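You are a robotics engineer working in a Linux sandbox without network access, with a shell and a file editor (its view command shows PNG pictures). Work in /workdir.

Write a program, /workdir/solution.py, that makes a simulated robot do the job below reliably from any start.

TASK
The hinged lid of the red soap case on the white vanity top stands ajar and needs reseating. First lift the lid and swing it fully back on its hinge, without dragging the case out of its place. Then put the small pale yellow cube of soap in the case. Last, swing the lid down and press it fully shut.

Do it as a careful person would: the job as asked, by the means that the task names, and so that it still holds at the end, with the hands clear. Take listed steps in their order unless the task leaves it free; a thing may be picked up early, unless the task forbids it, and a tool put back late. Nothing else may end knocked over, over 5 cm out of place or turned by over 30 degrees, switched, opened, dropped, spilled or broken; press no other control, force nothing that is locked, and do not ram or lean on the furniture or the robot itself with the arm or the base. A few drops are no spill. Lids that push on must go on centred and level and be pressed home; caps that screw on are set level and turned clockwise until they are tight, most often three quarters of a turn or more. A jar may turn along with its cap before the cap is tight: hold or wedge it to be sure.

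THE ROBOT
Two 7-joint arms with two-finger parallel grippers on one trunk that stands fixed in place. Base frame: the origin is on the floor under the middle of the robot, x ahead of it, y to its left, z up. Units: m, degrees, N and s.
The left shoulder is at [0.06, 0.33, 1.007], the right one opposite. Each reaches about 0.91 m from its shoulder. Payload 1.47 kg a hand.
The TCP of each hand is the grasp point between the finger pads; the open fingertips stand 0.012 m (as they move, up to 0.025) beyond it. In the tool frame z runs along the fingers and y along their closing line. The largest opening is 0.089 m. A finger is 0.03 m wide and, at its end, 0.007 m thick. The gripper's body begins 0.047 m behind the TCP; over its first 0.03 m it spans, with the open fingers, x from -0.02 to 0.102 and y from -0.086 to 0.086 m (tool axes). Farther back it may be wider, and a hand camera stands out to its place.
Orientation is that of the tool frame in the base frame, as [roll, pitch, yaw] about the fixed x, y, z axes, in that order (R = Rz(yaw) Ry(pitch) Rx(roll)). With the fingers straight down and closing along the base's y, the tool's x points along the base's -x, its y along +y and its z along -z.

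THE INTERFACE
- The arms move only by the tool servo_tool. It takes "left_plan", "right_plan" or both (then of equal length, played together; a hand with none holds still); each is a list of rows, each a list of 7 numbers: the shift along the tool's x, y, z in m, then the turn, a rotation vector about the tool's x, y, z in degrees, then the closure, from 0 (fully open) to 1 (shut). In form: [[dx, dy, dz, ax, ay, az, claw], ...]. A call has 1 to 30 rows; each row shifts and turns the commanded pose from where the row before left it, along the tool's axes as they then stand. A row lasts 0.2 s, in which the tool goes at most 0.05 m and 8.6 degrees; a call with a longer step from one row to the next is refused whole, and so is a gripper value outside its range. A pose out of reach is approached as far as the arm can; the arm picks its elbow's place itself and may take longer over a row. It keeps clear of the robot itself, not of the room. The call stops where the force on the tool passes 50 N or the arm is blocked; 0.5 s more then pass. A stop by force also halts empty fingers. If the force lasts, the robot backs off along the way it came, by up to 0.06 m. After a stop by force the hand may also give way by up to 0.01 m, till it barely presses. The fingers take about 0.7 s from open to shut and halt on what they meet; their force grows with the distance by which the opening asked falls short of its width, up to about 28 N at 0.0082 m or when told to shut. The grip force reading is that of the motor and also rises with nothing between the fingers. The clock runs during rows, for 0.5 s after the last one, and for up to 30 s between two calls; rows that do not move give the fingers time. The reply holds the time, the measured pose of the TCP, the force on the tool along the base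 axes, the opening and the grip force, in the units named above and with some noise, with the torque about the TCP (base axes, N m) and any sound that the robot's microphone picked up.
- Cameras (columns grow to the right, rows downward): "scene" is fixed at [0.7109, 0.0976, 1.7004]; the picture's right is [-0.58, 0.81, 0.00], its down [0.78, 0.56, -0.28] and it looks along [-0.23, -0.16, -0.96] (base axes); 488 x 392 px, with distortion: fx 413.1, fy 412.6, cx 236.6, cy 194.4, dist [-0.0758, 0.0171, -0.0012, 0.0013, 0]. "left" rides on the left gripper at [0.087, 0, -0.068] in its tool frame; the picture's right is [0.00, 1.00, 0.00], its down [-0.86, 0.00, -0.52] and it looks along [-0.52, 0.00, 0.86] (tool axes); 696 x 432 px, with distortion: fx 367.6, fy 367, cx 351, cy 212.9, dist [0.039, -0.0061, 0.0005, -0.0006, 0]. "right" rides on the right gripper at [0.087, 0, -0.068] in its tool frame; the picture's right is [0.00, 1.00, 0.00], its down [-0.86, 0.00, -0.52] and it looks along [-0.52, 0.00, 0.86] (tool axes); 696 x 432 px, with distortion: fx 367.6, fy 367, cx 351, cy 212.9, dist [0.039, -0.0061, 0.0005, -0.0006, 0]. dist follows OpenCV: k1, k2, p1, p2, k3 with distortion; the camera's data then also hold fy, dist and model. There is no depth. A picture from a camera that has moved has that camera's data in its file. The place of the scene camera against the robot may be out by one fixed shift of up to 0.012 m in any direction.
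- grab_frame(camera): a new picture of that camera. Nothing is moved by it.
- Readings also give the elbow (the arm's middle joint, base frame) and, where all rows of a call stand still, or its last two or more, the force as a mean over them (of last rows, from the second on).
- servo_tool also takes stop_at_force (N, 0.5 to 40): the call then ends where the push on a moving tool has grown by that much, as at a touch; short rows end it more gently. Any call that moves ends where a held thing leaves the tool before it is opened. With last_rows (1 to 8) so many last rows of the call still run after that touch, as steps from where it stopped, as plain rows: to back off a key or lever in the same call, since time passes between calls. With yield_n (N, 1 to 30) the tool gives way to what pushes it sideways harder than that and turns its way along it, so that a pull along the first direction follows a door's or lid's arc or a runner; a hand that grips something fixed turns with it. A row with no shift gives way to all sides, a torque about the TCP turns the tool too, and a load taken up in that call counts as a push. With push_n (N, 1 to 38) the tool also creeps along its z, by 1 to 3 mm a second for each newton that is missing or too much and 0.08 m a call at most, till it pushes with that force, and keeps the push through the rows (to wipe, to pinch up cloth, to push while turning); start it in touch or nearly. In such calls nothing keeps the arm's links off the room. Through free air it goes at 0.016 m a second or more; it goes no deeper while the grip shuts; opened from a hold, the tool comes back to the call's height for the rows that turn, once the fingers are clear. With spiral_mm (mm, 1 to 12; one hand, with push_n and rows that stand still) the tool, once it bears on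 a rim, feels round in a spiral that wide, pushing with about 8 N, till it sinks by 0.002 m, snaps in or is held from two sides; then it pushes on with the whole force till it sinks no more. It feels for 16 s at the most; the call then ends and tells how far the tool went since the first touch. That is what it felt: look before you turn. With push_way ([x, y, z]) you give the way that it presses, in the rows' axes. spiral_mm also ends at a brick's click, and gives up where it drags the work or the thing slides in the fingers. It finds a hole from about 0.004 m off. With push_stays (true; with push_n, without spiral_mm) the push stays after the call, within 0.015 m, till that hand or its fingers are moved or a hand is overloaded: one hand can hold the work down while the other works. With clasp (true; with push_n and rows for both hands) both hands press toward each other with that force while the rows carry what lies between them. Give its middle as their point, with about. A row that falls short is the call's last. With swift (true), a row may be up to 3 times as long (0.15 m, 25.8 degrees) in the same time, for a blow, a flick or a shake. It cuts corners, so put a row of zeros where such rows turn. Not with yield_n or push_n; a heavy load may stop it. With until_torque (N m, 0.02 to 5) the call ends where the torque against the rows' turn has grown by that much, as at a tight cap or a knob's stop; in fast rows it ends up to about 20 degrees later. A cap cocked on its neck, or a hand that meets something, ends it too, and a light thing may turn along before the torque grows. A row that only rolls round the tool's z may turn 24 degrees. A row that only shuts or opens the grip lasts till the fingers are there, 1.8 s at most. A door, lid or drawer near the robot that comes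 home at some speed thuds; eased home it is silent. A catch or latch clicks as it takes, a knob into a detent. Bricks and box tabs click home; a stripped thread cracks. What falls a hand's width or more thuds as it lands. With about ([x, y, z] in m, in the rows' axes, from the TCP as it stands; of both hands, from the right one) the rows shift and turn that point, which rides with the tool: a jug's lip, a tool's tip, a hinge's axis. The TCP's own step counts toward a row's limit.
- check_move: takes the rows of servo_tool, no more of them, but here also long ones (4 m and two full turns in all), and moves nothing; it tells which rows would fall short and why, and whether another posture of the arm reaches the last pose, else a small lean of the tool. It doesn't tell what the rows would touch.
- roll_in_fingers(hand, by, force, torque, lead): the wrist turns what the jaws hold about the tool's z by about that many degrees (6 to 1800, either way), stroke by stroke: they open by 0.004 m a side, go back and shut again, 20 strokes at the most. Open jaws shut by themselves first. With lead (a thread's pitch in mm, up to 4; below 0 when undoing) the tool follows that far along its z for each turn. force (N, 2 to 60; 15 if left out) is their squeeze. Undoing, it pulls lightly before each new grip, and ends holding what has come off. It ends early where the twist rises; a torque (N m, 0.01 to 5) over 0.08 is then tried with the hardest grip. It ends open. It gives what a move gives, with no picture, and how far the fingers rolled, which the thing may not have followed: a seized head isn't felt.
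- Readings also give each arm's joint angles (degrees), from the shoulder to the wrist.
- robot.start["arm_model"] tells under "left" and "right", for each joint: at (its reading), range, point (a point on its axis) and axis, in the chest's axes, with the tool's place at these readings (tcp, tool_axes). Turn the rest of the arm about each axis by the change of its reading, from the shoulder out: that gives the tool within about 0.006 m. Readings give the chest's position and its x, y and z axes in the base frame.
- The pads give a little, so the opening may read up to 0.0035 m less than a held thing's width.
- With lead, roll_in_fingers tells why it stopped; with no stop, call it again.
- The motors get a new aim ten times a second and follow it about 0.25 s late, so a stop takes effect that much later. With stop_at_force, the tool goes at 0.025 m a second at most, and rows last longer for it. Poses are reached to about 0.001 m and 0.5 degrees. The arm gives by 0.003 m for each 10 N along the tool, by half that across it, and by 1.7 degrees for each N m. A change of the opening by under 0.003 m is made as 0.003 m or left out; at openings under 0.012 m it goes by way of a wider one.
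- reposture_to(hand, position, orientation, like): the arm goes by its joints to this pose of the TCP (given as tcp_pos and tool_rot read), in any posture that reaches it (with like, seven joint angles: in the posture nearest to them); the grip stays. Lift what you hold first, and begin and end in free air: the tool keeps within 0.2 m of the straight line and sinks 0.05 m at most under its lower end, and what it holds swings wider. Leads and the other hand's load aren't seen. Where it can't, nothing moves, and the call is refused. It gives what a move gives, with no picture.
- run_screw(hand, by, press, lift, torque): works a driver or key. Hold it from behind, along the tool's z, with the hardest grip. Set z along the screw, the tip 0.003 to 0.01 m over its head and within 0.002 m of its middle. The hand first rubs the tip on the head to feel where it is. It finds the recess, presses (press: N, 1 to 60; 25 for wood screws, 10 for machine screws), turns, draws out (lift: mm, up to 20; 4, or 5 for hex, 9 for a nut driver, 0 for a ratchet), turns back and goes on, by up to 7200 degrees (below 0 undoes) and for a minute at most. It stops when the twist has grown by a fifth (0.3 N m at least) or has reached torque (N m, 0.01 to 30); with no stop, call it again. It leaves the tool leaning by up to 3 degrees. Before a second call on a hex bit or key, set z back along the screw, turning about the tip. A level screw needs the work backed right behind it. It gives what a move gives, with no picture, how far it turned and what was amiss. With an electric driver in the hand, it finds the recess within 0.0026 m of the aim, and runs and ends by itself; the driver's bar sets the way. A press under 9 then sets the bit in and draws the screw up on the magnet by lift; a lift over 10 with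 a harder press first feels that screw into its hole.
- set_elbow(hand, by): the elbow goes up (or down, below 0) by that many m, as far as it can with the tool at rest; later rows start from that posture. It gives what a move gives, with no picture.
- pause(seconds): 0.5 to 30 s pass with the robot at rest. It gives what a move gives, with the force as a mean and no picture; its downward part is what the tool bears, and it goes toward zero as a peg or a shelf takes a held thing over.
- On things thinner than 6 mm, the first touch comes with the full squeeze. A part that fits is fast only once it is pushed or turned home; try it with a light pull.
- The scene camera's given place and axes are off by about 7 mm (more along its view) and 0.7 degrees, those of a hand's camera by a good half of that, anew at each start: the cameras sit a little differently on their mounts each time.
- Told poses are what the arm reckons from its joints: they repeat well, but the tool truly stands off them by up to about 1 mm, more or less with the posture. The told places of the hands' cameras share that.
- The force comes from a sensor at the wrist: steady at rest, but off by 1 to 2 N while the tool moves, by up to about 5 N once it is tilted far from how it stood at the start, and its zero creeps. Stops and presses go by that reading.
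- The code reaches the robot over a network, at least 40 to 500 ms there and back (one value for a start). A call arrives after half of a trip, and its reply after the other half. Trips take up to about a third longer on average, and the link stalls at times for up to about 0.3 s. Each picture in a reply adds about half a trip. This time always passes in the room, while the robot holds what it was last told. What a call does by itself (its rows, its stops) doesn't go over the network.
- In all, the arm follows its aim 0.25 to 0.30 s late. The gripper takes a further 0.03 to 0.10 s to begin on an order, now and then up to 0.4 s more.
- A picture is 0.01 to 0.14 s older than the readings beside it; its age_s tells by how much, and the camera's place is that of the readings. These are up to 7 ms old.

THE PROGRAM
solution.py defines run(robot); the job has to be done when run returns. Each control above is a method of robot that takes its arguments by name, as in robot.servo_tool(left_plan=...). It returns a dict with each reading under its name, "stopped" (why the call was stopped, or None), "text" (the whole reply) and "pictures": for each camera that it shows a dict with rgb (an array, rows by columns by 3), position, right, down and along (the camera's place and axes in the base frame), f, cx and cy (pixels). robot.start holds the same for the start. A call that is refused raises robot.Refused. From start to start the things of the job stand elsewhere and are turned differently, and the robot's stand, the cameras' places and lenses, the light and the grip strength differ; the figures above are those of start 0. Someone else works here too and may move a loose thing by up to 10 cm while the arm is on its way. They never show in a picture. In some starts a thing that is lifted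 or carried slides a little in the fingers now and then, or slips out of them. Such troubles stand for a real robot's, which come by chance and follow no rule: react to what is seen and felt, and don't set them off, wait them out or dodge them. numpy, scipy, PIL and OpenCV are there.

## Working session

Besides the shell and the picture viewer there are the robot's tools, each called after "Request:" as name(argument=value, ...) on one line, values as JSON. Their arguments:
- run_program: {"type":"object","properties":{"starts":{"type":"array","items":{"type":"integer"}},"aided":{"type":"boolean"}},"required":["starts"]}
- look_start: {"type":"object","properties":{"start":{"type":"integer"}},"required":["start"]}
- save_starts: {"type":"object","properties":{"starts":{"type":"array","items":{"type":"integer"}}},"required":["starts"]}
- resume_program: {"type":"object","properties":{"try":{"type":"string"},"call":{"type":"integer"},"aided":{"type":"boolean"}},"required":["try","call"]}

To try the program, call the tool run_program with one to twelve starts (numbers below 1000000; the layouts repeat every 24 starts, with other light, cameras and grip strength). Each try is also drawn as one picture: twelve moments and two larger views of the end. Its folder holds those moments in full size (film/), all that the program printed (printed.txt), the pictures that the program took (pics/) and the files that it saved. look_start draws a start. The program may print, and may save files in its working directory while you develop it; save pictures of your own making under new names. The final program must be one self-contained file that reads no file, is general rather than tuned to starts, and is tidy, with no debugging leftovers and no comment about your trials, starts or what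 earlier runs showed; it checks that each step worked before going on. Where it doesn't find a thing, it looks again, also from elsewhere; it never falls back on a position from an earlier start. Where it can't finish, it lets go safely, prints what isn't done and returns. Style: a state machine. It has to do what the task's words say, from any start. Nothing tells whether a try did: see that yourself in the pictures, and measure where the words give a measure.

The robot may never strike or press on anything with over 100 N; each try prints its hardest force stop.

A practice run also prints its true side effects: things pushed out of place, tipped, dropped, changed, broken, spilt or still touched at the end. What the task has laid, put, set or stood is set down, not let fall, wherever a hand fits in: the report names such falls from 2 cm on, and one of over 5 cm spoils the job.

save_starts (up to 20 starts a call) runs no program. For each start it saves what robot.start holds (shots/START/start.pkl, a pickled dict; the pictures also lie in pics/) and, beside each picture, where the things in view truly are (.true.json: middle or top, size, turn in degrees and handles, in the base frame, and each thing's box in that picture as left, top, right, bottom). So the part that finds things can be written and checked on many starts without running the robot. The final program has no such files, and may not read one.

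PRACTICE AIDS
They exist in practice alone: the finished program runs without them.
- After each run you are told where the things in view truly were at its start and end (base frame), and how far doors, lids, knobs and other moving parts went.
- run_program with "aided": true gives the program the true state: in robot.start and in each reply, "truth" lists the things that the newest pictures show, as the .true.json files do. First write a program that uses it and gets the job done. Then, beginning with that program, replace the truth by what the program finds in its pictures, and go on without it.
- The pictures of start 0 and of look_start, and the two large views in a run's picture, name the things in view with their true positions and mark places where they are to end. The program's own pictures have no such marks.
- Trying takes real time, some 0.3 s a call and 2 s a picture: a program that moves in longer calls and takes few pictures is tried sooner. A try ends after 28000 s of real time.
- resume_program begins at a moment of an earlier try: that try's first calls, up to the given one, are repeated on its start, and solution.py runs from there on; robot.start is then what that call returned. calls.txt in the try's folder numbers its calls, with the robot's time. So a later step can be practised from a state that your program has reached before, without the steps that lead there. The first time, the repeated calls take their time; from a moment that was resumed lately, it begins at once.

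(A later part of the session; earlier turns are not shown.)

```bash
cd /workdir && ls dev && cat dev/mk.sh && wc -l dev/p*.py && cat dev/p1_base.py dev/p2_things.py
```

```text
colours.py
dbg.py
dbg2.py
dbg3.py
e1.py
e2.py
e3.py
e4.py
explib.py
geofit.py
handview.py
lib.py
mk.sh
mkworlds.py
p1_base.py
p2_things.py
p3_vision.py
p4_room.py
p5_plan.py
p6_task.py
relayout.py
t_aside.py
t_brk.py
t_case.py
t_col.py
t_cube.py
t_dbg.py
t_dbg2.py
t_front.py
t_log.py
t_map.py
t_near.py
t_ov.py
t_plan.py
t_rand.py
t_rel.py
t_route.py
t_shape.py
t_sheet.py
t_top.py
t_z.py
t_z2.py
#!/bin/bash
cd /workdir/dev; cat p[0-9]_*.py $@ > ../solution.py; python -m py_compile ../solution.py && rm -rf ../__pycache__ && wc -l ../solution.py
  212 dev/p1_base.py
  129 dev/p2_things.py
  257 dev/p3_vision.py
   54 dev/p4_room.py
  252 dev/p5_plan.py
  444 dev/p6_task.py
 1348 total
from collections import Counter, namedtuple
from copy import copy
from enum import Enum
from itertools import combinations, product

import cv2
import numpy as np
from scipy import ndimage
from scipy.spatial.distance import cdist
from scipy.spatial.transform import Rotation

UP = np.array([0.0, 0.0, 1.0])
SIDES = ("left", "right")

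# The robot (m, degrees).
WRIST_BACK, WRIST_OFFSET, ARM_STRETCH, ARM_FOLDED, ROLL_LIMIT = 0.247, 0.076, 0.632, 0.24, 145.0
FULL_OPENING, FINGER_HALF_WIDTH, TIP_THICKNESS, TIP_TAPER = 0.089, 0.0155, 0.006, 0.3
CAMERA_PLACE = np.array([0.087, 0.0, -0.068])
CAMERA_AIM = np.array([-0.52, 0.0, 0.854])
MOUNT_PLAY = {"left": (0.003, 0.006), "right": (0.003, 0.006), "scene": (0.010, 0.012)}

# The case and the soap (m, degrees).
CASE_HALF_DEPTH, CASE_HALF_LENGTH, CASE_HEIGHT = 0.034, 0.050, 0.032
CASE_CORNER, CASE_WALL, CASE_FLOOR = 0.012, 0.003, 0.004
LID_LENGTH, LID_THICKNESS, LID_STOP = 0.068, 0.010, 130.0
CUBE_WIDTH, CUBE_HEIGHT = 0.027, 0.024


class Setback(Exception):
    """A step did not work, and may be tried again after a new look."""


# ------------------------------------------------------------------ geometry

def unit(v):
    return v / np.maximum(np.linalg.norm(v, axis=-1, keepdims=True), 1e-9)


def wrap(degrees, period=360.0):
    return (degrees + period / 2) % period - period / 2


def turn(axis, degrees):
    return Rotation.from_euler(axis, degrees, degrees=True).as_matrix()


def tool_frame(heading, tilt, roll=0.0):
    """Fingers leaning from straight down toward a heading; at roll 0 the camera rides on top."""
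    return turn("ZYZ", np.stack(np.broadcast_arrays(heading, 180.0 - tilt, 180.0 + roll), -1))


def grid(*axes):
    """Every combination of the values, as one flat array for each axis."""
    return [values.ravel() for values in np.meshgrid(*axes, indexing="ij")]


def ranked(options):
    """Of pairs of a cost and an option, the options from the cheapest on."""
    return [option for _, option in sorted(options, key=lambda pair: pair[0])]


def line(a, b, step):
    """Evenly spaced points from a (left out) to b."""
    count = max(1, int(np.ceil(np.linalg.norm(b - a) / step)))
    return a + np.outer(np.arange(1, count + 1) / count, b - a)


# ------------------------------------------------------------------ the arms

def tip_depth(opening):
    """How far the fingertips stand beyond the TCP."""
    return np.sqrt(0.055 ** 2 - (opening / 2 - 0.009) ** 2) - 0.030


def hand_balls(opening):
    """Balls (x, y, z, radius) that cover a hand, in its tool frame; the fingers come first."""
    tip, pad, balls = tip_depth(opening), opening / 2, []
    for y, z, radius in ((0.003, 0.003, 0.003), (0.003, 0.014, 0.003), (0.009, 0.0145, 0.003),
                         (0.006, 0.024, 0.006), (0.006, 0.032, 0.006), (0.007, 0.041, 0.007)):
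        reach = FINGER_HALF_WIDTH - radius
        for x in np.linspace(-reach, reach, 5 if radius < 0.005 else 3):
            balls += [(x, s * (pad + y), tip - z, radius) for s in (-1, 1)]
    for s in (-1, 1):
        balls += [(0, s * (pad + y), tip - z, 0.013) for y, z in ((0.012, 0.052), (0.026, 0.064), (0.040, 0.071))]
        balls += [(x, s * 0.045, -0.056, 0.010) for x in (-0.016, 0.016)]
    for z, y, radius in ((-0.072, 0.028, 0.029), (-0.100, 0.024, 0.034), (-0.130, 0.016, 0.039)):
        balls += [(0, s * y, z, radius) for s in (-1, 0, 1)]
    balls += [(0.094, 0, -0.084, 0.022), (0.070, 0, -0.103, 0.010), (0.053, 0, -0.115, 0.010),
              (-0.043, 0, -0.102, 0.027), (0, 0, -0.168, 0.050), (0, 0, -0.210, 0.048), (0, 0, -0.250, 0.048)]
    return np.array(balls)


FINGER_BALLS = 48


class Arm:
    """One arm: where it is, what it reaches and the room that it takes up."""

    def __init__(self, side, start):
        self.side = side
        self.shoulder = np.add(start["chest position"], start["arm_model"][side]["point"][0])
        self.read(start)
        self.resync()
        self.grip, self.idle_force = self.opening, self.force

    def read(self, reply):
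        self.place = np.array(reply[self.side + "_tcp_pos"])
        self.frame = turn("xyz", reply[self.side + "_tool_rot"])
        self.force = np.array(reply[self.side + "_ft_force"])
        self.opening = reply[self.side + "_opening"]

    def resync(self):
        """Take the measured pose as the commanded one."""
        self.aim = (self.place, self.frame)

    @property
    def loaded(self):
        """Whether something keeps the fingers from closing as far as they are told to."""
        return 0 < self.grip < self.opening - 0.004 and self.opening < 0.04

    def heading(self, place):
        away = place - self.shoulder
        return np.degrees(np.arctan2(away[..., 1], away[..., 0]))

    def wrist(self, places, frames):
        """The wrist's centre, and the way from the tool's axis to it."""
        axis = frames[..., 2]
        centre = places - WRIST_BACK * axis
        inward = self.shoulder - centre
        inward = unit(inward - np.sum(inward * axis, -1, keepdims=True) * axis)
        return centre + WRIST_OFFSET * inward, inward

    def spare_reach(self, places, frames):
        """How much further the arm could stretch or fold; below 0 where the pose is not to be had."""
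        wrist, inward = self.wrist(places, frames)
        length = np.linalg.norm(wrist - self.shoulder, axis=-1)
        spare = np.minimum(ARM_STRETCH - length, length - ARM_FOLDED)
        rolled = -np.sum(inward * frames[..., 0], -1) < np.cos(np.radians(ROLL_LIMIT))
        return np.where(rolled, -1.0, spare)

    def within_reach(self, place, frame):
        """The place, drawn in toward the shoulder as far as need be."""
        inward = unit((self.shoulder - place) * [1, 1, 0])
        for _ in range(4):
            lack = np.linalg.norm(self.wrist(place, frame)[0] - self.shoulder) - ARM_STRETCH
            place = place + inward * max(lack, 0.0)
        return place

    def balls(self, places, frames, opening):
        """Centres and radii of the balls that cover the hand and the forearm."""
        hand, wrist = hand_balls(opening), self.wrist(places, frames)[0][..., None, :]
        forearm = wrist + unit(self.shoulder - wrist) * np.array([0.0, 0.08, 0.16])[:, None]
        centres = places[..., None, :] + hand[:, :3] @ np.swapaxes(frames, -1, -2)
        return np.concatenate([centres, forearm], -2), np.r_[hand[:, 3], 0.07, 0.07, 0.07]

    def lean_and_twist(self, place, frame):
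        """A frame as a lean from straight down, and the camera's turn from pointing outward."""
        axis = np.cross(-UP, frame[:, 2])
        lean = unit(axis) * np.arccos(np.clip(-frame[2, 2], -1, 1))
        camera = Rotation.from_rotvec(-lean).apply(frame[:, 0])
        heading = self.heading(place)
        return lean, heading + wrap(np.degrees(np.arctan2(camera[1], camera[0])) - heading)

    def route(self, start, goal, height, detour, haste):
        """Poses that rise to a height, cross over and sink to the goal, the camera turning round the far side.

        A detour bends the crossing toward the shoulder; with haste the hand turns early, else late.
        """
        (lean0, twist0), (lean1, twist1) = self.lean_and_twist(*start), self.lean_and_twist(*goal)
        tops = [np.r_[p[:2], max(p[2], height)] for p in (start[0], goal[0])]
        home = unit((self.shoulder * [1, 1.5, 1] - (tops[0] + tops[1]) / 2) * [1, 1, 0])
        swing = abs(twist1 - twist0) + np.degrees(np.linalg.norm(lean1 - lean0))
        count = 1 + int(max((np.linalg.norm(tops[1] - tops[0]) + 2 * abs(detour)) / 0.028, swing / 7))
        poses = [(p, start[1]) for p in line(start[0], tops[0], 0.03)]
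        for t in np.arange(1, count + 1) / count:
            s = t + haste * t * (1 - t)
            frame = Rotation.from_rotvec(lean0 + s * (lean1 - lean0)).as_matrix()
            place = tops[0] + t * (tops[1] - tops[0]) + home * detour * np.sin(np.pi * t)
            poses.append((place, frame @ tool_frame(twist0 + s * (twist1 - twist0), 0)))
        poses += [(p, goal[1]) for p in line(tops[1], goal[0], 0.03)]
        return [(self.within_reach(p, frame), frame) for p, frame in poses[:-1]] + [goal]

    def rows(self, poses, step, turn_step=8.0):
        """Rows of servo_tool through the poses, each with the pose that it ends at."""
        place, frame = self.aim
        claw, rows = float(np.clip(1 - self.grip / FULL_OPENING, 0, 1)), []
        for next_place, next_frame in poses:
            swing = Rotation.from_matrix(frame.T @ next_frame).as_rotvec(degrees=True)
            count = int(max(1, np.ceil(np.linalg.norm(next_place - place) / step), np.ceil(np.linalg.norm(swing) / turn_step)))
            shift, swing = (next_place - place) / count, swing / count
            for _ in range(count):
                row = [float(v) for v in (*(frame.T @ shift), *swing, claw)]
                place, frame = place + shift, frame @ Rotation.from_rotvec(swing, degrees=True).as_matrix()
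                rows.append((row, (place, frame)))
        return rows

    def viewpoint(self, target, tilt, roll, floor):
        """A pose that shows the target with all of the hand above a height, leaning on till it is in reach."""
        hand = hand_balls(FULL_OPENING)
        for lean in np.arange(tilt, 86, 5):
            frame = tool_frame(self.heading(target), lean, roll * np.sign(self.shoulder[1]))
            sight = unit(frame @ (CAMERA_AIM + [0.08, 0, 0]))
            lowest = np.min((hand[:, :3] - CAMERA_PLACE) @ frame[2] - hand[:, 3])
            camera = target + sight * (floor - lowest - target[2]) / min(sight[2], -0.4)
            place = camera - frame @ CAMERA_PLACE
            if self.spare_reach(place, frame) > 0.01:
                break
        return self.within_reach(place, frame), frame

    def rest(self):
        """A pose back from the vanity, from which the camera overlooks it."""
        return self.shoulder * [1, 1.1, 1] + [0.35, 0.0, 0.23], tool_frame(-25 * np.sign(self.shoulder[1]), 65)


# ------------------------------------------------------------------ the things

def rounded_slab(half_x, half_y, flat_z, round_z, fillet):
    """Corners of a slab with rounded upright edges, one face of which has a fillet all round."""
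    arc = np.radians(np.concatenate([np.linspace(0, 90, 5) + 90 * k for k in range(4)]))
    middles = np.repeat([(1, 1), (-1, 1), (-1, -1), (1, -1)], 5, 0) * (np.array([half_x, half_y]) - CASE_CORNER)
    inward = np.sign(flat_z - round_z) * fillet
    rings = [(0, flat_z)] + [(fillet * (1 - np.cos(t)), round_z + inward * (1 - np.sin(t))) for t in (0, 0.8, np.pi / 2)]
    return np.vstack([np.c_[middles + (CASE_CORNER - inset) * np.c_[np.cos(arc), np.sin(arc)], np.full(20, z)]
                      for inset, z in rings])


def box_corners(low, high):
    return np.array([(x, y, z) for x in (low[0], high[0]) for y in (low[1], high[1]) for z in (low[2], high[2])])


def box_distance(points, low, high):
    """Distance from a box, below 0 inside it."""
    beyond = np.maximum(np.subtract(low, points), np.subtract(points, high))
    return np.linalg.norm(np.maximum(beyond, 0), axis=-1) + np.minimum(beyond.max(-1), 0)


class Thing:
    """Something that stands on the vanity. Its pose begins with the middle of its foot and its heading."""

    def __init__(self, pose):
        self.pose = np.array(pose, float)
        self.foot, self.heading = self.pose[:3], self.pose[3]
        self.axes = turn("z", self.heading)

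    @property
    def middle(self):
        return np.vstack(self.parts()).mean(0)

    def shift_from(self, other):
        """How far its furthest corner lies from where the other has it."""
        return np.linalg.norm(self.parts()[0] - other.parts()[0], axis=1).max()

    def world(self, points):
        return self.foot + np.asarray(points) @ self.axes.T

    def local(self, points):
        return (points - self.foot) @ self.axes


class Case(Thing):
    """The soap case: x toward its front, y along the hinge. The pose ends with the lid's angle."""

    SEEN_WIDTH = 0.088
    HINGE = np.array([-CASE_HALF_DEPTH, 0.0, 0.033])
    TAB = ((LID_LENGTH - 0.005, -0.012, 0.0), (LID_LENGTH + 0.006, 0.012, 0.004))
    TUB_CORNERS = rounded_slab(CASE_HALF_DEPTH, CASE_HALF_LENGTH, CASE_HEIGHT, 0.0, 0.008)
    LID_CORNERS = rounded_slab(CASE_HALF_DEPTH, CASE_HALF_LENGTH, 0.003, LID_THICKNESS, 0.003) + [CASE_HALF_DEPTH, 0, 0]

    @property
    def lid(self):
        return self.pose[4]

    def with_lid(self, angle):
        return Case([*self.pose[:4], angle])

    def lid_axes(self, angle):
        """Columns: away from the hinge, along it, and out of the lid's top."""
        return self.axes @ turn("y", -angle)

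    def on_lid(self, points, angle):
        return self.world(self.HINGE) + np.asarray(points) @ self.lid_axes(angle).T

    def parts(self):
        return [self.world(self.TUB_CORNERS), self.on_lid(self.LID_CORNERS, self.lid),
                self.on_lid(box_corners(*self.TAB), self.lid)]

    @staticmethod
    def beyond_rim(local):
        """How far points in the case's own axes lie outside its outline, seen from above."""
        core = np.array([CASE_HALF_DEPTH, CASE_HALF_LENGTH]) - CASE_CORNER
        return box_distance(local[..., :2], -core, core) - CASE_CORNER

    def wall_distance(self, points):
        local = self.local(points)
        across = np.abs(self.beyond_rim(local) + CASE_WALL / 2) - CASE_WALL / 2
        return np.hypot(np.maximum(across, 0), np.maximum(local[..., 2] - CASE_HEIGHT, 0))

    def lid_distance(self, points, angle):
        local = (points - self.world(self.HINGE)) @ self.lid_axes(angle)
        slab = box_distance(local, (0, -CASE_HALF_LENGTH, 0), (LID_LENGTH, CASE_HALF_LENGTH, LID_THICKNESS))
        return np.minimum(slab, box_distance(local, *self.TAB))

    def distance(self, points):
        return np.minimum(self.wall_distance(points), self.lid_distance(points, self.lid))

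    def holds(self, points):
        """Which points lie in it or so close that no picture tells them from it."""
        local = self.local(points)
        return (self.beyond_rim(local) < 0.012) & (local[..., 2] < 0.09) | (self.lid_distance(points, self.lid) < 0.012)

    @staticmethod
    def paint(view):
        """Which pixels are red, and a shade that rises from there to the vanity top."""
        red, green, blue = np.moveaxis(view.rgb, -1, 0)
        rest = np.maximum(green, blue)
        mask = (red > 1.55 * rest + 6) & (np.abs(green - blue) < 0.25 * (red - rest) + 4)
        return mask, (rest - red) / 15


class Cube(Thing):
    """The cube of soap."""

    SEEN_WIDTH = 0.033
    BOX = ((-CUBE_WIDTH / 2, -CUBE_WIDTH / 2, 0.0), (CUBE_WIDTH / 2, CUBE_WIDTH / 2, CUBE_HEIGHT))

    def parts(self):
        return [self.world(box_corners(*self.BOX))]

    def distance(self, points):
        return box_distance(self.local(points), *self.BOX)

    def holds(self, points):
        return self.distance(points) < 0.016

    @staticmethod
    def paint(view):
        """Which pixels are pale yellow, and a shade that rises from there to the vanity top."""
        red, green, blue = np.moveaxis(cv2.GaussianBlur(view.rgb, (0, 0), 0.8) / view.white, -1, 0)
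        yellowness = (2 * green - red - blue) / (green + 0.03)
        mask = (yellowness > 0.09) & (yellowness < 0.36) & (red > 0.97 * green) & (blue > 0.4 * green) & (green > 0.2)
        return mask, -np.clip(yellowness, 0, 0.25) / 0.05
```

```bash
cd /workdir && cat dev/p5_plan.py
```

```text
# ------------------------------------------------------------------ planning

HOVER = 0.07
LANDING = 0.007
LIFT = 0.008 * UP
GRIP_OPENING, HOLD_OPENING, RELEASE_OPENING = 0.047, 0.014, 0.034


class Action(namedtuple("Action", "cost arm frame places opening", defaults=[0.0])):
    """One hand's part in a step: it keeps its frame, and goes through the places."""

    def poses(self, places):
        return [(place, self.frame) for place in places]

    def moved(self, before, after):
        """The same action for a thing that stands a little differently."""
        return self._replace(places=after.world(before.local(self.places)))

    def is_like(self, other):
        return self.arm is other.arm and np.abs(self.frame - other.frame).max() < 0.2


def strain(margin, ample):
    """0 while a margin is ample, rising to 1 as it runs out, and endless once it is gone."""
    return np.where(margin < 0, np.inf, np.maximum(1 - margin / ample, 0) ** 2)


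def cheapest(cost, count):
    order = np.argsort(cost)[:count]
    return order[np.isfinite(cost[order])]


def way_in(places, frames):
    """Places on the way to these: down from above, and then along the fingers."""
    back = -HOVER * frames[..., 2]
    return np.stack([places + back + 0.04 * UP, places + back, places + back / 2], -2)


def tip_toward(frames, direction, opening=0.0):
    """From the TCP to the part of the fingertips' end that stands out furthest in a direction."""
    leads = np.sum(frames[..., :2] * np.asarray(direction)[..., None], -2)
    local = np.clip(leads * 10, -1, 1) * [FINGER_HALF_WIDTH, TIP_THICKNESS]
    return np.sum(frames[..., :2] * local[..., None, :], -1) + tip_depth(opening) * frames[..., 2]


class Planner:
    """Finds ways for the hands that are in reach and keep clear of everything else."""

    def __init__(self, arms, case, clutter):
        self.arms, self.case, self.clutter = arms, case, clutter

    def clearance(self, arm, poses):
        """For each pose, the room between the arm and all else: clutter, top, case and other arm."""
        places, frames = (np.array(part) for part in zip(*poses))
        centres, radii = arm.balls(places, frames, max(arm.grip, arm.opening * arm.loaded))
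        if arm.loaded:
            centres = np.concatenate([centres, (places + 0.02 * frames[..., 2])[:, None]], 1)
            radii = np.r_[radii, 0.018]
        other = self.arms[arm is self.arms[0]]
        others, other_radii = other.balls(other.place, other.frame, other.opening)
        room = [self.clutter.distance(centres), centres[..., 2] - self.clutter.top,
                (cdist(centres.reshape(-1, 3), others) - other_radii).min(1).reshape(centres.shape[:2])]
        if self.case:
            room.append(self.case.distance(centres))
        return (np.min(room, 0) - radii).min(1)

    def routes(self, arm, start, goal):
        """Routes between two poses that keep clear of all else, the best first."""
        high, found = max(start[0][2], goal[0][2]), []
        ends = self.clearance(arm, [start, goal]).min()
        for height, detour, haste in product((0.0, *(high + np.array([0, 0.03, 0.06, 0.11, 0.18]))),
                                             (0.0, 0.07, -0.07, 0.16), (-1, 0, 1)):
            poses = arm.route(start, goal, height, detour, haste)
            places, room = np.array([place for place, _ in poses]), self.clearance(arm, poses)
            if room.min() > min(0.012, ends - 0.004):
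                cost = np.sum(np.maximum(1 - room / 0.04, 0) ** 2) + 0.1 * len(poses) + 3 * abs(detour)
                if arm.loaded:
                    cost += 20 * places[:, 2].max() + 100 * max(self.clutter.front + 0.03 - places[:, 0].min(), 0)
                found.append((cost + 0.05 * abs(haste), poses))
        return ranked(found)

    def reach_cost(self, arm, places, frames):
        return strain(arm.spare_reach(places, frames[:, None]).min(1), 0.04)

    def room_cost(self, centres, radii, *things):
        """For balls by (choice, pose, ball): how close they come to the clutter, the top and other things."""
        cost = 2 * strain((self.clutter.distance(centres) - radii).min((1, 2)), 0.025)
        cost += strain((centres[..., 2] - radii - self.clutter.top)[..., FINGER_BALLS:].min((1, 2)) - 0.005, 0.015)
        for thing in things:
            cost += strain((thing.distance(centres) - radii).min((1, 2)) - 0.001, 0.010)
        return cost

    def holds(self, arm, angles):
        """Ways to pin the case down, with the underside of the shut fingertips across its rim."""
        case = self.case
        rim = np.array([(0.0325, 0.024), (0.0325, 0.036), (0.0295, 0.0455), (0.020, 0.0485), (0.010, 0.0485)])
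        slides = np.array([-0.010, -0.007, -0.003, 0.003, 0.007, 0.010])
        heading, tilt, roll, pitch = grid(np.arange(0, 360, 15), (12, 25, 37, 48, 57, 65), (-90, 90), (-15, 0, 15))
        frames = tool_frame(heading, tilt, roll) @ turn("y", pitch)
        choice, side, spot, slide = grid(np.flatnonzero(arm.spare_reach(case.middle, frames) > -0.07),
                                         (-1, 1), range(len(rim)), slides)
        frames, tilt, pitch = frames[choice], tilt[choice], pitch[choice]
        width, length = grid(np.linspace(-0.015, 0.015, 13), np.linspace(0, 1, 5))
        length = np.outer(np.where(tilt > 50, 0.014, 0.0), length)
        under = -np.sign(frames[:, 2, 1:2]) * (TIP_THICKNESS + TIP_TAPER * length)
        soles = np.stack(np.broadcast_arrays(width, under, tip_depth(0.0) - length), -1) @ np.swapaxes(frames, 1, 2)
        touch = case.world(np.c_[rim[spot, 0], rim[spot, 1] * side, np.full(len(spot), CASE_HEIGHT)])
        supported = touch[:, 0] - min(self.clutter.front, case.foot[0] - 0.015)
        touch += slide[:, None] * frames[..., 0] - soles.mean(1)
        soles = case.local(touch[:, None] + soles)
        beyond = case.beyond_rim(soles)
        across = np.minimum(-0.001 - beyond.min(1), beyond.max(1) + 0.002)
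        touch[:, 2] += CASE_HEIGHT - np.where(np.abs(beyond + CASE_WALL / 2) < 0.002, soles[..., 2], CASE_HEIGHT).min(1)
        above = touch + LANDING * UP
        places = np.concatenate([way_in(above, frames), above[:, None], touch[:, None]], 1)
        cost = 2 * strain(across - 0.0025, 0.005) + self.reach_cost(arm, places[:, 2:], frames)
        cost += 2 * strain(supported - 0.003, 0.025) + (tilt / 130) ** 2 + (pitch / 35) ** 2
        lid = np.where(np.isfinite(cost), 1.0, -1.0)
        for stages, lids in ((slice(2, 4), [min(angles)]), (slice(0, 4), [max(angles)]), (slice(4, 5), angles[1:-1:2])):
            able = lid > 0.001
            centres, radii = arm.balls(places[able, stages], frames[able, None], 0.0)
            for angle in lids:
                lid[able] = np.minimum(lid[able], (case.lid_distance(centres, angle) - radii).min((1, 2)))
        cost += 2 * strain(lid - 0.001, 0.006)
        able = np.isfinite(cost)
        cost[able] += self.room_cost(*arm.balls(places[able], frames[able, None], 0.0))
        alike = cost.reshape(-1, len(slides) * len(rim))
        best = alike.argmin(1) + np.arange(len(alike)) * alike.shape[1]
        return [Action(cost[k], arm, frames[k], places[k]) for k in best[cheapest(cost[best], 200)]]

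    def swings(self, arm, angles, opening):
        """Ways to push the lid through the angles: with the side of the shut fingers, or the pad of an open one."""
        case, way = self.case, np.sign(angles[-1] - angles[0])
        pitch, lean, roll, along, gap = grid(np.arange(-20, 51, 10) if way > 0 else np.arange(-35, 36, 10),
                                             np.arange(-45, 46, 15), (-90, 90) if opening else (0, 180),
                                             (-0.033, 0.0, 0.033), (0.007, 0.012))
        upright = tool_frame(case.heading + 180, pitch)
        down, push = upright[..., 2], way * upright[..., 0]
        frames = upright @ turn("XZ", np.c_[lean, roll])
        nose = tip_toward(frames, push + down, opening) - push * (TIP_THICKNESS + opening / 2) * bool(opening)
        edge = np.array([LID_LENGTH, 0, LID_THICKNESS * (way < 0)]) + np.outer(along, (0, 1, 0))
        path = []
        for angle in angles:
            outward = case.lid_axes(angle)[:, 0]
            facing = np.minimum(push @ outward, 0)[:, None]
            overlap = (0.012 + 0.009 * facing ** 2) * np.where(facing < 0, down, -outward)
            path.append(case.on_lid(edge, angle) + overlap - nose)
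        before = path[0] - push * gap[:, None]
        after = path[-1] - 0.014 * way * case.lid_axes(angles[-1])[:, 2]
        places = np.concatenate([way_in(before, frames), np.stack([before, *path, after], 1),
                                 way_in(after, frames)[:, ::-1]], 1)
        leverage = np.sqrt(1 - np.minimum(push @ case.lid_axes(angles[0])[:, 0], 0) ** 2)
        cost = 2 * strain(leverage - 0.2, 0.45) + self.reach_cost(arm, places[:, 2:-2], frames) + (lean / 110) ** 2
        able = np.isfinite(cost)
        centres, radii = arm.balls(places[able], frames[able, None], opening)
        lids = [angles[0]] * 4 + list(angles) + [angles[-1]] * 4
        lid = np.stack([case.lid_distance(centres[:, k], angle) for k, angle in enumerate(lids)], 1) - radii
        ahead = np.sum((centres[:, 4, :FINGER_BALLS] - (path[0] + nose)[able, None]) * push[able, None], -1)
        lid[:, 4:-4, :FINGER_BALLS] += (ahead < 0.01)[:, None]
        cost[able] += strain(lid.min((1, 2)) - 0.003, 0.007) + self.room_cost(centres, radii)
        cost[able] += strain((case.wall_distance(centres) - radii).min((1, 2)) - 0.002, 0.006)
        best = cost.reshape(-1, 2).argmin(1) + np.arange(0, len(cost), 2)
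        return [Action(cost[k], arm, frames[k], places[k], opening) for k in best[cheapest(cost[best], 50)]]

    def hold_and_swing(self, angles):
        """Pairs of a hold and a swing that leave each other room, each with its cost."""
        pairs = []
        for holder, swinger in (self.arms, self.arms[::-1]):
            holds = self.holds(holder, angles)
            if not holds:
                continue
            held, radii = holder.balls(np.array([h.places[-1] for h in holds]), np.array([h.frame for h in holds]), 0.0)
            some = np.r_[0:FINGER_BALLS:5, FINGER_BALLS:len(radii)]
            held, radii = held[:, some].reshape(-1, 3), radii[some]
            for swing in self.swings(swinger, angles, 0.0) + self.swings(swinger, angles, FULL_OPENING):
                swept = swinger.balls(swing.places[1::2], swing.frame, swing.opening)[0][:, some]
                gaps = cdist(held, swept.reshape(-1, 3)).reshape(len(holds), len(radii), -1, len(radii)).min(2)
                gaps = (gaps - radii - radii[:, None]).min((1, 2))
                cost = swing.cost + np.array([h.cost for h in holds]) + 2 * strain(gaps - 0.005, 0.035)
                pairs += [(cost[k], (holds[k], swing)) for k in cheapest(cost, 3)]
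        return pairs

    def presses(self):
        """Ways to ease the lid down with the shut fingertips on its top, near the front."""
        case, found = self.case, []
        heading, tilt, roll = grid(np.arange(0, 360, 15), (0, 10, 20, 30, 40), (-90, 0, 90, 180))
        frames, path = tool_frame(heading, tilt, roll), []
        angles = np.linspace(case.lid + 14, 7, 6)
        for angle in angles:
            normal = case.lid_axes(angle)[:, 2]
            stands_out = (tip_toward(frames, -normal) - tip_toward(frames, -UP)) @ normal
            path.append(case.on_lid((0.056, 0, LID_THICKNESS), angle) - tip_toward(frames, -UP) - stands_out[:, None] * normal)
        places = np.concatenate([way_in(path[0], frames), np.stack(path, 1)], 1)
        overhang = np.where(tilt == 0, np.abs(frames[..., 0] @ case.axes[:, 0]), 0)
        for arm in self.arms:
            centres, radii = arm.balls(places, frames[:, None], 0.0)
            lid = np.min([case.lid_distance(centres[:, k], min(angle, case.lid)) for k, angle in enumerate([90] * 3 + list(angles))], 0)
            cost = self.reach_cost(arm, places[:, 2:], frames) + self.room_cost(centres, radii) + (tilt / 60) ** 2
            cost += strain((lid - radii)[:, FINGER_BALLS:].min(1) - 0.002, 0.015) + 0.3 * overhang
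            found += [Action(cost[k], arm, frames[k], places[k]) for k in cheapest(cost, 10)]
        return found

    def picks(self, arm, cube):
        """Ways to take the cube by two of its sides and lift it."""
        heading, tilt = grid(cube.heading + np.arange(0, 360, 90), np.arange(-45, 46, 7.5))
        frames = tool_frame(heading, tilt)
        tips = cube.foot + np.outer(0.005 + FINGER_HALF_WIDTH * np.abs(frames[:, 2, 0]), UP)
        grasp = tips + frames[..., 2] * (np.array([0.012, 0.012, 0.0]) - tip_depth(CUBE_WIDTH))
        near = grasp - 0.035 * frames[..., 2]
        places = np.concatenate([way_in(near, frames), np.stack([near, (near + grasp) / 2, grasp], 1)], 1)
        cost = self.reach_cost(arm, places[:, 2:], frames) + (tilt / 70) ** 2
        in_and_out = np.concatenate([places, places + LIFT], 1)
        cost += self.room_cost(*arm.balls(in_and_out, frames[:, None], GRIP_OPENING), self.case)
        return [Action(cost[k], arm, frames[k], places[k], GRIP_OPENING) for k in cheapest(cost, 30)]

    def lowerings(self, pick, cube, turns, feet, cost):
        """Ways to lower the picked cube, turned so, onto those feet, each of which comes with a cost."""
        arm, frames = pick.arm, turns @ pick.frame
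        places = (feet - turns @ (cube.foot - pick.places[-1]))[:, None] + np.outer((0.047, 0.022, 0.008, 0.0), UP)
        cost = cost + self.reach_cost(arm, places, frames)
        able = np.isfinite(cost)
        cost[able] += self.room_cost(*arm.balls(places[able], frames[able, None], RELEASE_OPENING), self.case)
        return [Action(cost[k], arm, frames[k], places[k], HOLD_OPENING) for k in cheapest(cost, 12)]

    def puts_inside(self, pick, cube):
        """Ways to set the picked cube down in the case."""
        swivel, tip, front, along = grid(np.arange(0, 360, 15), (-15, 0, 15),
                                         np.linspace(-0.011, 0.011, 5), np.linspace(-0.022, 0.022, 5))
        turns = turn("z", swivel) @ Rotation.from_rotvec(np.outer(tip, pick.frame[:, 1]), degrees=True).as_matrix()
        feet = self.case.world(np.c_[front, along, CASE_FLOOR + CUBE_WIDTH / 2 * np.sin(np.radians(np.abs(tip)))])
        corners = feet[:, None] + (cube.parts()[0] - cube.foot) @ np.swapaxes(turns, 1, 2)
        inside = -CASE_WALL - self.case.beyond_rim(self.case.local(corners)).max(1)
        return self.lowerings(pick, cube, turns, feet, strain(inside - 0.002, 0.008) + (tip / 20) ** 2)

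    def puts_aside(self, pick, cube):
        """Ways to set the picked cube down on the top again, close by and well clear of the open lid."""
        x, y, swivel = grid(*[np.linspace(-0.15, 0.15, 16)] * 2, (-30, 0, 30))
        feet = cube.foot + np.c_[x, y, 0 * x]
        cost = strain(self.case.lid_distance(feet + 0.07 * UP, LID_STOP) - 0.055, 0.045)
        cost += strain(self.clutter.bare_round(feet) - 0.02, 0.04) + 4 * np.hypot(x, y) + (swivel / 90) ** 2
        return self.lowerings(pick, cube, turn("z", swivel), feet, cost)

    def pick_and_put(self, cube, aside=False):
        """Pairs of a pick and a put, each with its cost."""
        pairs, puts = [], self.puts_aside if aside else self.puts_inside
        for pick in ranked((pick.cost, pick) for arm in self.arms for pick in self.picks(arm, cube)):
            if len(pairs) >= 8 and pick.cost > min(cost for cost, _ in pairs):
                break
            pairs += [(pick.cost + put.cost, (pick, put)) for put in puts(pick, cube)[:1]]
        return pairs
```

```bash
cd /workdir && cat dev/p6_task.py
```

```text
# ------------------------------------------------------------------ moving

BRISK, GENTLE, CREEP = 0.04, 0.012, 0.001
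"""Lengths of a row: in the open, near things, and when feeling for a touch."""


class Body:
    """The robot's controls, in terms of poses and views."""

    def __init__(self, robot):
        self.robot = robot
        self.arms = [Arm(side, robot.start) for side in SIDES]
        self.mounts = {camera: np.zeros(6) for camera in MOUNT_PLAY}

    def look(self, camera):
        return View(camera, self.robot.grab_frame(camera=camera)["pictures"][camera], self.mounts[camera])

    def glance(self):
        return [self.look(camera) for camera in self.mounts]

    def servo(self, arm, rows, **options):
        reply = self.robot.servo_tool(**{arm.side + "_plan": [row for row, _ in rows]}, **options)
        for each in self.arms:
            each.read(reply)
        arm.aim = rows[-1][1]
        return reply

    def feel(self, arm, poses, step, guard=None):
        """Go through the poses, at most till the push grows by `guard`. Tells why it ended early, if it did."""
        rows = arm.rows(poses, step)
        for first in range(0, len(rows), 30):
            stopped = self.servo(arm, rows[first:first + 30], **({"stop_at_force": guard} if guard else {}))["stopped"]
            if stopped or np.linalg.norm(arm.place - arm.aim[0]) > 0.015:
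                arm.resync()
                return stopped or "it fell short"
        return None

    def move(self, arm, poses, step, guard=None):
        stopped = self.feel(arm, poses, step, guard)
        if stopped:
            raise Setback(f"the {arm.side} hand did not get through: {stopped}")

    def arrive(self, arm, poses, step):
        """Go through poses in free air, and come to rest at the last."""
        self.move(arm, poses + poses[-1:] * 2, step)
        arm.resync()
        arm.idle_force = arm.force

    def ease_off(self, arm, pose):
        """Go to a pose in free air from a touch, which may have bent the arm."""
        for _ in range(4):
            self.feel(arm, [pose] * 3, GENTLE)
            arm.resync()
            if np.linalg.norm(arm.place - pose[0]) < 0.002:
                break

    def set_grip(self, arm, opening):
        arm.grip = opening
        self.servo(arm, arm.rows([arm.aim] * 3, GENTLE))

    def push_down(self, arm, force, **options):
        """Push straight down with a force. Tells whether something clicked."""
        way, reading = (-arm.aim[1][2]).tolist(), float(np.clip(force + arm.idle_force[2], 1, 38))
        for _ in range(2):
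            reply = self.servo(arm, arm.rows([arm.aim] * 12, GENTLE), push_n=reading, push_way=way, **options)
            arm.resync()
            if "click" in reply["text"] or arm.force[2] > reading - 0.3 * force:
                return "click" in reply["text"]
        raise Setback(f"the {arm.side} hand finds nothing to press on")

    def reaches(self, arm, poses):
        some = [poses[k] for k in np.unique(np.rint(np.linspace(0, len(poses) - 1, 30)).astype(int))]
        rows = [row for row, _ in arm.rows(some, np.inf, np.inf)]
        return "fall short" not in self.robot.check_move(**{arm.side + "_plan": rows})["text"]

    def unwind(self, arm):
        """Go to the arm's resting pose by its joints, with all of them far from their limits."""
        place, frame = arm.rest()
        angles = Rotation.from_matrix(frame).as_euler("xyz", degrees=True)
        try:
            arm.read(self.robot.reposture_to(hand=arm.side, position=place.tolist(), orientation=angles.tolist(),
                                             like=EASY_POSTURE))
        except self.robot.Refused:
            if np.linalg.norm(arm.place - place) > 0.03:
                raise
        arm.resync()


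# ------------------------------------------------------------------ the job

EASY_POSTURE = [0, -45, 0, 135, 0, 45, 0]
SURVEY_VIEWS = ((10, -75), (25, 0), (10, 75))
CHECK_VIEWS = ((15, 65),)
SOAP_VIEWS = ((15, 60), (15, -60))
HOLD_FORCE, PRESS_FORCES = 10.0, (10.0, 17.0, 26.0, 38.0)
LID_OPEN, LID_LOWERED, LID_SHUT = 127.0, 38.0, 1.5
MOST_SETBACKS, MOST_VISITS = 5, 8


class State(Enum):
    STAND_BACK = "standing back"
    SURVEY = "finding the case"
    TAKE_STOCK = "checking the case"
    OPEN_LID = "swinging the lid back"
    FIND_SOAP = "finding the soap"
    PICK_SOAP = "taking the soap"
    SET_ASIDE = "setting the soap down out of the lid's way"
    PUT_SOAP = "putting the soap in the case"
    LOWER_LID = "swinging the lid down"
    PRESS_LID = "pressing the lid shut"
    DONE = "done"
    GIVE_UP = "giving up"


class Job:
    """The state machine. Each state is a method that returns the next state, or raises a Setback."""

    def __init__(self, robot):
        self.body = Body(robot)
        self.arms = self.body.arms
        self.top = self.arms[0].shoulder[2] - 0.15
        self.clutter = Clutter(self.top)
        self.case = self.cube = self.pick = None
        self.views, self.outlines, self.trails, self.failed = [], [], {}, []
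        self.opened = self.soap_in_the_way = self.soap_inside = self.clicked = False
        self.visits, self.setbacks = Counter(), Counter()

    def run(self):
        state = State.STAND_BACK
        while state not in (State.DONE, State.GIVE_UP):
            self.visits[state] += 1
            try:
                state = getattr(self, state.name.lower())()
            except (Setback, self.body.robot.Refused) as setback:
                print(f"Setback in {state.value}: {setback}")
                self.setbacks[state] += 1
                state = State.STAND_BACK if self.setbacks[state] < MOST_SETBACKS else State.GIVE_UP
            if state not in (State.STAND_BACK, State.SURVEY, State.TAKE_STOCK) and self.visits[state] >= MOST_VISITS:
                state = State.GIVE_UP
        getattr(self, state.name.lower())()

    # States

    def stand_back(self):
        self.back_out()
        for arm in self.arms:
            if arm.loaded:
                self.set_aside()
            self.retire(arm)
        return State.SURVEY

    def survey(self):
        self.case, self.clutter = None, Clutter(self.top)
        self.views = self.body.glance()
        if self.setbacks[State.SURVEY] or not case_sightings(self.views):
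            self.views += self.sweep()
        seen = case_sightings(self.views)
        if not seen:
            raise Setback("the case is not to be seen")
        middle = crossing(seen[0])
        self.clutter = Clutter(middle[2] - CASE_HEIGHT)
        self.views += self.tour(self.arms, middle, SURVEY_VIEWS)
        found = locate_case(self.views)
        if not found:
            raise Setback("nothing red has the shape of the case")
        self.adopt(found)
        self.outlines = outlines_on(self.case, self.views)
        self.clutter = Clutter(self.top)
        self.map_clutter(self.views, [self.case])
        self.soap_in_the_way = any(self.lid_would_hinder(cube) for cube in locate_cubes(self.views, self.top)[:1])
        return self.next_step()

    def take_stock(self):
        self.views = self.tour(self.arms, self.case.middle, CHECK_VIEWS) + self.body.glance()
        self.outlines = []
        found = fit(self.case, outlines_on(self.case, self.views), CASE_DRIFT)
        if found.explained < 0.65 or found.thing.shift_from(self.case) > 0.012:
            raise Setback("the case or its lid is not where it should be")
        self.case = found.thing
        return self.next_step()

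    def open_lid(self):
        self.swing_lid(LID_STOP)
        return State.TAKE_STOCK

    def find_soap(self):
        if self.setbacks[State.FIND_SOAP] or not locate_cubes(self.views, self.top, 0.0):
            self.views += self.sweep()
        for guess in locate_cubes(self.views, self.top, 0.0)[:3]:
            arm = min(self.arms, key=lambda arm: np.linalg.norm(guess.middle - arm.shoulder))
            views = self.tour([arm], guess.middle, SOAP_VIEWS) + [self.body.look("scene")]
            cubes = locate_cubes(views, self.top)
            if cubes:
                self.cube = cubes[0]
                self.map_clutter(views + self.views[:2], [self.case, self.cube])
                return State.PICK_SOAP
        raise Setback("nothing pale yellow has the shape of the cube")

    def pick_soap(self):
        self.pick = pick = self.choose(self.planner.pick_and_put(self.cube, self.soap_in_the_way))[0]
        arm = pick.arm
        self.hover(pick)
        for places in (pick.places[2:4], pick.places[4:]):
            if not shows_cube(self.body.look(arm.side), self.cube):
                raise Setback("the cube is no longer where it was")
            self.follow(pick, places)
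        self.body.set_grip(arm, HOLD_OPENING)
        if not arm.loaded:
            self.body.set_grip(arm, GRIP_OPENING)
            raise Setback("the fingers closed on nothing")
        del self.trails[arm]
        self.body.move(arm, pick.poses(pick.places[:1:-1] + LIFT), GENTLE)
        return State.SET_ASIDE if self.soap_in_the_way else State.PUT_SOAP

    def set_aside(self):
        put = self.choose_one(self.planner.puts_aside(self.pick, self.cube))
        self.travel(put.arm, (put.places[0], put.frame))
        self.set_down(put)
        return State.SURVEY

    def put_soap(self):
        put = self.choose_one(self.planner.puts_inside(self.pick, self.cube))
        self.travel(put.arm, (put.places[0], put.frame))
        self.set_down(*self.confirm_case(put))
        return State.TAKE_STOCK

    def lower_lid(self):
        self.swing_lid(LID_LOWERED)
        return State.TAKE_STOCK

    def press_lid(self):
        press = self.choose_one(self.planner.presses())
        self.hover(press)
        (press,) = self.confirm_case(press)
        self.follow(press, press.places[2:], guard=10.0)
        self.case = self.case.with_lid(0.0)
        self.trails[press.arm] = press.poses([press.places[-1] + 0.05 * UP])
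        self.clicked = any(self.body.push_down(press.arm, force) for force in PRESS_FORCES)
        self.trails[press.arm].append((press.arm.place + 0.02 * UP, press.arm.frame))
        self.back_out()
        return State.TAKE_STOCK

    def done(self):
        print("Done: the lid was swung back, the soap is in the case and the lid is shut.")

    def give_up(self):
        try:
            self.stand_back()
        except (Setback, self.body.robot.Refused) as setback:
            print(f"The hands could not be cleared: {setback}")
        steps = ("swinging the lid back", "putting the soap in the case", "pressing the lid shut")
        print("Not done: " + ", ".join(steps[2 if self.soap_inside else int(self.opened):]) + ".")

    # Deciding

    @property
    def planner(self):
        return Planner(self.arms, self.case, self.clutter)

    def next_step(self):
        """The state that follows from what the latest views show."""
        lid = self.case.lid
        self.opened |= lid >= LID_OPEN
        if lid > 100:
            self.soap_inside = shows_soap_inside(self.views, self.case)
        if not self.soap_inside and not self.soap_in_the_way:
            return State.FIND_SOAP if lid >= LID_OPEN else State.OPEN_LID
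        if lid > LID_LOWERED + 10:
            return State.LOWER_LID
        if not self.soap_inside:
            return State.FIND_SOAP
        return State.DONE if lid < LID_SHUT + self.clicked else State.PRESS_LID

    def lid_would_hinder(self, cube):
        """Whether the cube is so hard to take with the lid swung back that it had better be moved first."""
        clutter, costs = copy(self.clutter), []
        clutter.settle([self.case, cube])
        for lid, aside in ((LID_STOP, False), (min(self.case.lid, LID_LOWERED), True)):
            pairs = Planner(self.arms, self.case.with_lid(lid), clutter).pick_and_put(cube, aside)
            costs.append(min([cost for cost, _ in pairs], default=np.inf))
        return costs[0] > costs[1] + (4.0 if self.opened else 1.2)

    def choose(self, options):
        """Of costs and their actions, the cheapest that the arms can do. Being like a failed action adds to a cost."""
        options = ranked((cost + sum(a.is_like(b) for a, b in product(actions, self.failed)), actions)
                         for cost, actions in options)
        refused = []
        for actions in options:
            if len(refused) < 15 and not any(a.is_like(b) for a, b in product(actions, refused)):
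                unfit = next((action for action in actions if not self.can_do(action)), None)
                if unfit is None:
                    return actions
                refused.append(unfit)
        raise Setback("there is no room for the hands, or they do not reach")

    def choose_one(self, actions):
        return self.choose([(action.cost, [action]) for action in actions])[0]

    def can_do(self, action):
        poses = action.poses(action.places)
        return self.route(action.arm, poses[0], poses[1:]) is not None

    def route(self, arm, goal, onward=()):
        routes = self.planner.routes(arm, arm.aim, goal)
        return next((poses for poses in routes[:12:3] if self.body.reaches(arm, [*poses, *onward])), None)

    # Looking

    def tour(self, arms, target, stations):
        """Views of the target from each station, a tilt and a roll, as low down as is known to be safe."""
        views = []
        for arm in arms:
            arm.grip = FULL_OPENING
            for tilt, roll in stations:
                poses = [arm.viewpoint(target, tilt, roll, self.clutter.top + height) for height in (0.14, 0.20, 0.26)]
                roomy = [pose for pose, room in zip(poses, self.planner.clearance(arm, poses)) if room > 0.03]
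                route = next(filter(None, (self.route(arm, pose) for pose in roomy or poses[-1:])), None)
                if route:
                    self.body.arrive(arm, route, BRISK)
                    views.append(self.body.look(arm.side))
            self.retire(arm)
        return views

    def sweep(self):
        """Views of the whole of the vanity top."""
        spots = [(arm, np.array([0.65, side * arm.shoulder[1], self.top])) for arm in self.arms for side in (1.2, 0.3)]
        return [view for arm, spot in spots for view in self.tour([arm], spot, SOAP_VIEWS)]

    def map_clutter(self, views, things):
        for view in views:
            if view.camera in SIDES:
                self.clutter.add(view, things)
        self.clutter.settle(things)

    def adopt(self, found):
        for camera, change in found.mount_changes.items():
            self.body.mounts[camera] += change
        self.case, self.top = found.thing, found.thing.foot[2]

    def confirm_case(self, *actions):
        """Check from where the hands are that the case has stayed put, and fit the actions to what is seen of it."""
        before, outlines = self.case, outlines_on(self.case, self.body.glance())
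        found = fit(before, outlines, CASE_DRIFT)
        if found.explained < 0.35 or found.thing.shift_from(before) > 0.010:
            raise Setback("the case is no longer where it was")
        if found.thing.shift_from(before) > 0.005 and found.explained > 0.55:
            self.case = found.thing.with_lid(before.lid)
        elif self.outlines:
            self.adopt(fit(before, self.outlines + outlines, CASE_LEEWAY, True))
        self.outlines = []
        return [action.moved(before, self.case) for action in actions]

    # Going in and out

    def travel(self, arm, goal):
        poses = self.route(arm, goal)
        if not poses:
            raise Setback(f"there is no clear route for the {arm.side} hand")
        self.body.arrive(arm, poses, BRISK / 2 if arm.loaded else BRISK)

    def hover(self, action):
        """Bring the hand to where it looks at the work, before it goes in."""
        action.arm.grip = action.opening
        first, second = action.poses(action.places[:2])
        self.travel(action.arm, first)
        self.trails[action.arm] = [first]
        self.body.arrive(action.arm, [second], GENTLE)
        self.trails[action.arm].append(second)

    def follow(self, action, places, guard=5.0):
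        """Go on through places of an action, and note them as the way back."""
        arm, poses = action.arm, action.poses(places)
        stopped = self.body.feel(arm, poses, GENTLE, guard)
        reached = np.linalg.norm(places - arm.place, axis=1).argmin() if stopped else len(poses)
        self.trails.setdefault(arm, []).extend(poses[:reached])
        if stopped:
            self.failed.append(action)
            raise Setback(f"the {arm.side} hand did not get through: {stopped}")

    def back_out(self):
        """Take the hands out by the ways that they came in, the last one first."""
        while self.trails:
            arm, trail = self.trails.popitem()
            if trail:
                self.body.ease_off(arm, trail[-1])
                self.body.arrive(arm, trail[::-1], GENTLE)
            if not arm.loaded:
                self.retire(arm)

    def retire(self, arm):
        """Bring an arm to rest: by a clear route or else upward, and the last of the way by its joints."""
        place, frame = arm.aim
        upward = [(arm.within_reach(np.r_[place[:2], arm.rest()[0][2]], frame), frame)]
        self.body.feel(arm, self.route(arm, arm.rest()) or upward, BRISK)
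        self.body.unwind(arm)

    # Handling

    def swing_lid(self, goal):
        """One hand pins the case down while the other pushes the lid round to an angle."""
        hold, swing = self.choose(self.planner.hold_and_swing(np.linspace(self.case.lid, goal, 11)))
        self.hover(hold)
        hold, swing = self.confirm_case(hold, swing)
        self.follow(hold, hold.places[2:4])
        self.body.push_down(hold.arm, HOLD_FORCE, push_stays=True)
        self.trails[hold.arm].append((hold.arm.place + LANDING * UP, hold.arm.frame))
        if np.linalg.norm(hold.arm.place - hold.places[-1]) > 0.012:
            self.failed.append(hold)
            raise Setback("the holding hand is not on the rim")
        self.hover(swing)
        (swing,) = self.confirm_case(swing)
        self.follow(swing, swing.places[2:4])
        self.follow(swing, swing.places[4:-5], guard=12.0)
        if goal == LID_STOP:
            self.feel_for_stop(swing)
        else:
            self.follow(swing, swing.places[-5:-4], guard=12.0)
        self.case = self.case.with_lid(goal)
        self.trails[swing.arm] = swing.poses(swing.places[:-5:-1])
        self.back_out()

    def feel_for_stop(self, swing):
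        """Push the lid on till it meets its stop, and a little harder if that seems to come early."""
        end, onward = swing.places[-5], self.case.lid_axes(LID_STOP)[:, 2]
        for guard, places in ((5.0, [end, end + 0.010 * onward]), (8.0, [end + 0.010 * onward])):
            self.body.feel(swing.arm, swing.poses(places), CREEP, guard)
            if (swing.arm.place - end) @ onward > 0:
                break

    def set_down(self, put):
        """Lower the cube till it is borne, let go of it and back out."""
        arm = put.arm
        self.trails[arm] = put.poses(put.places[:1])
        self.follow(put, put.places[1:2], guard=4.0)
        self.body.feel(arm, put.poses(put.places[2:3]), GENTLE, 4.0)
        self.body.feel(arm, put.poses(put.places[3:] - 0.010 * UP), CREEP, 3.0)
        self.body.set_grip(arm, RELEASE_OPENING)
        self.back_out()


def run(robot):
    Job(robot).run()
```

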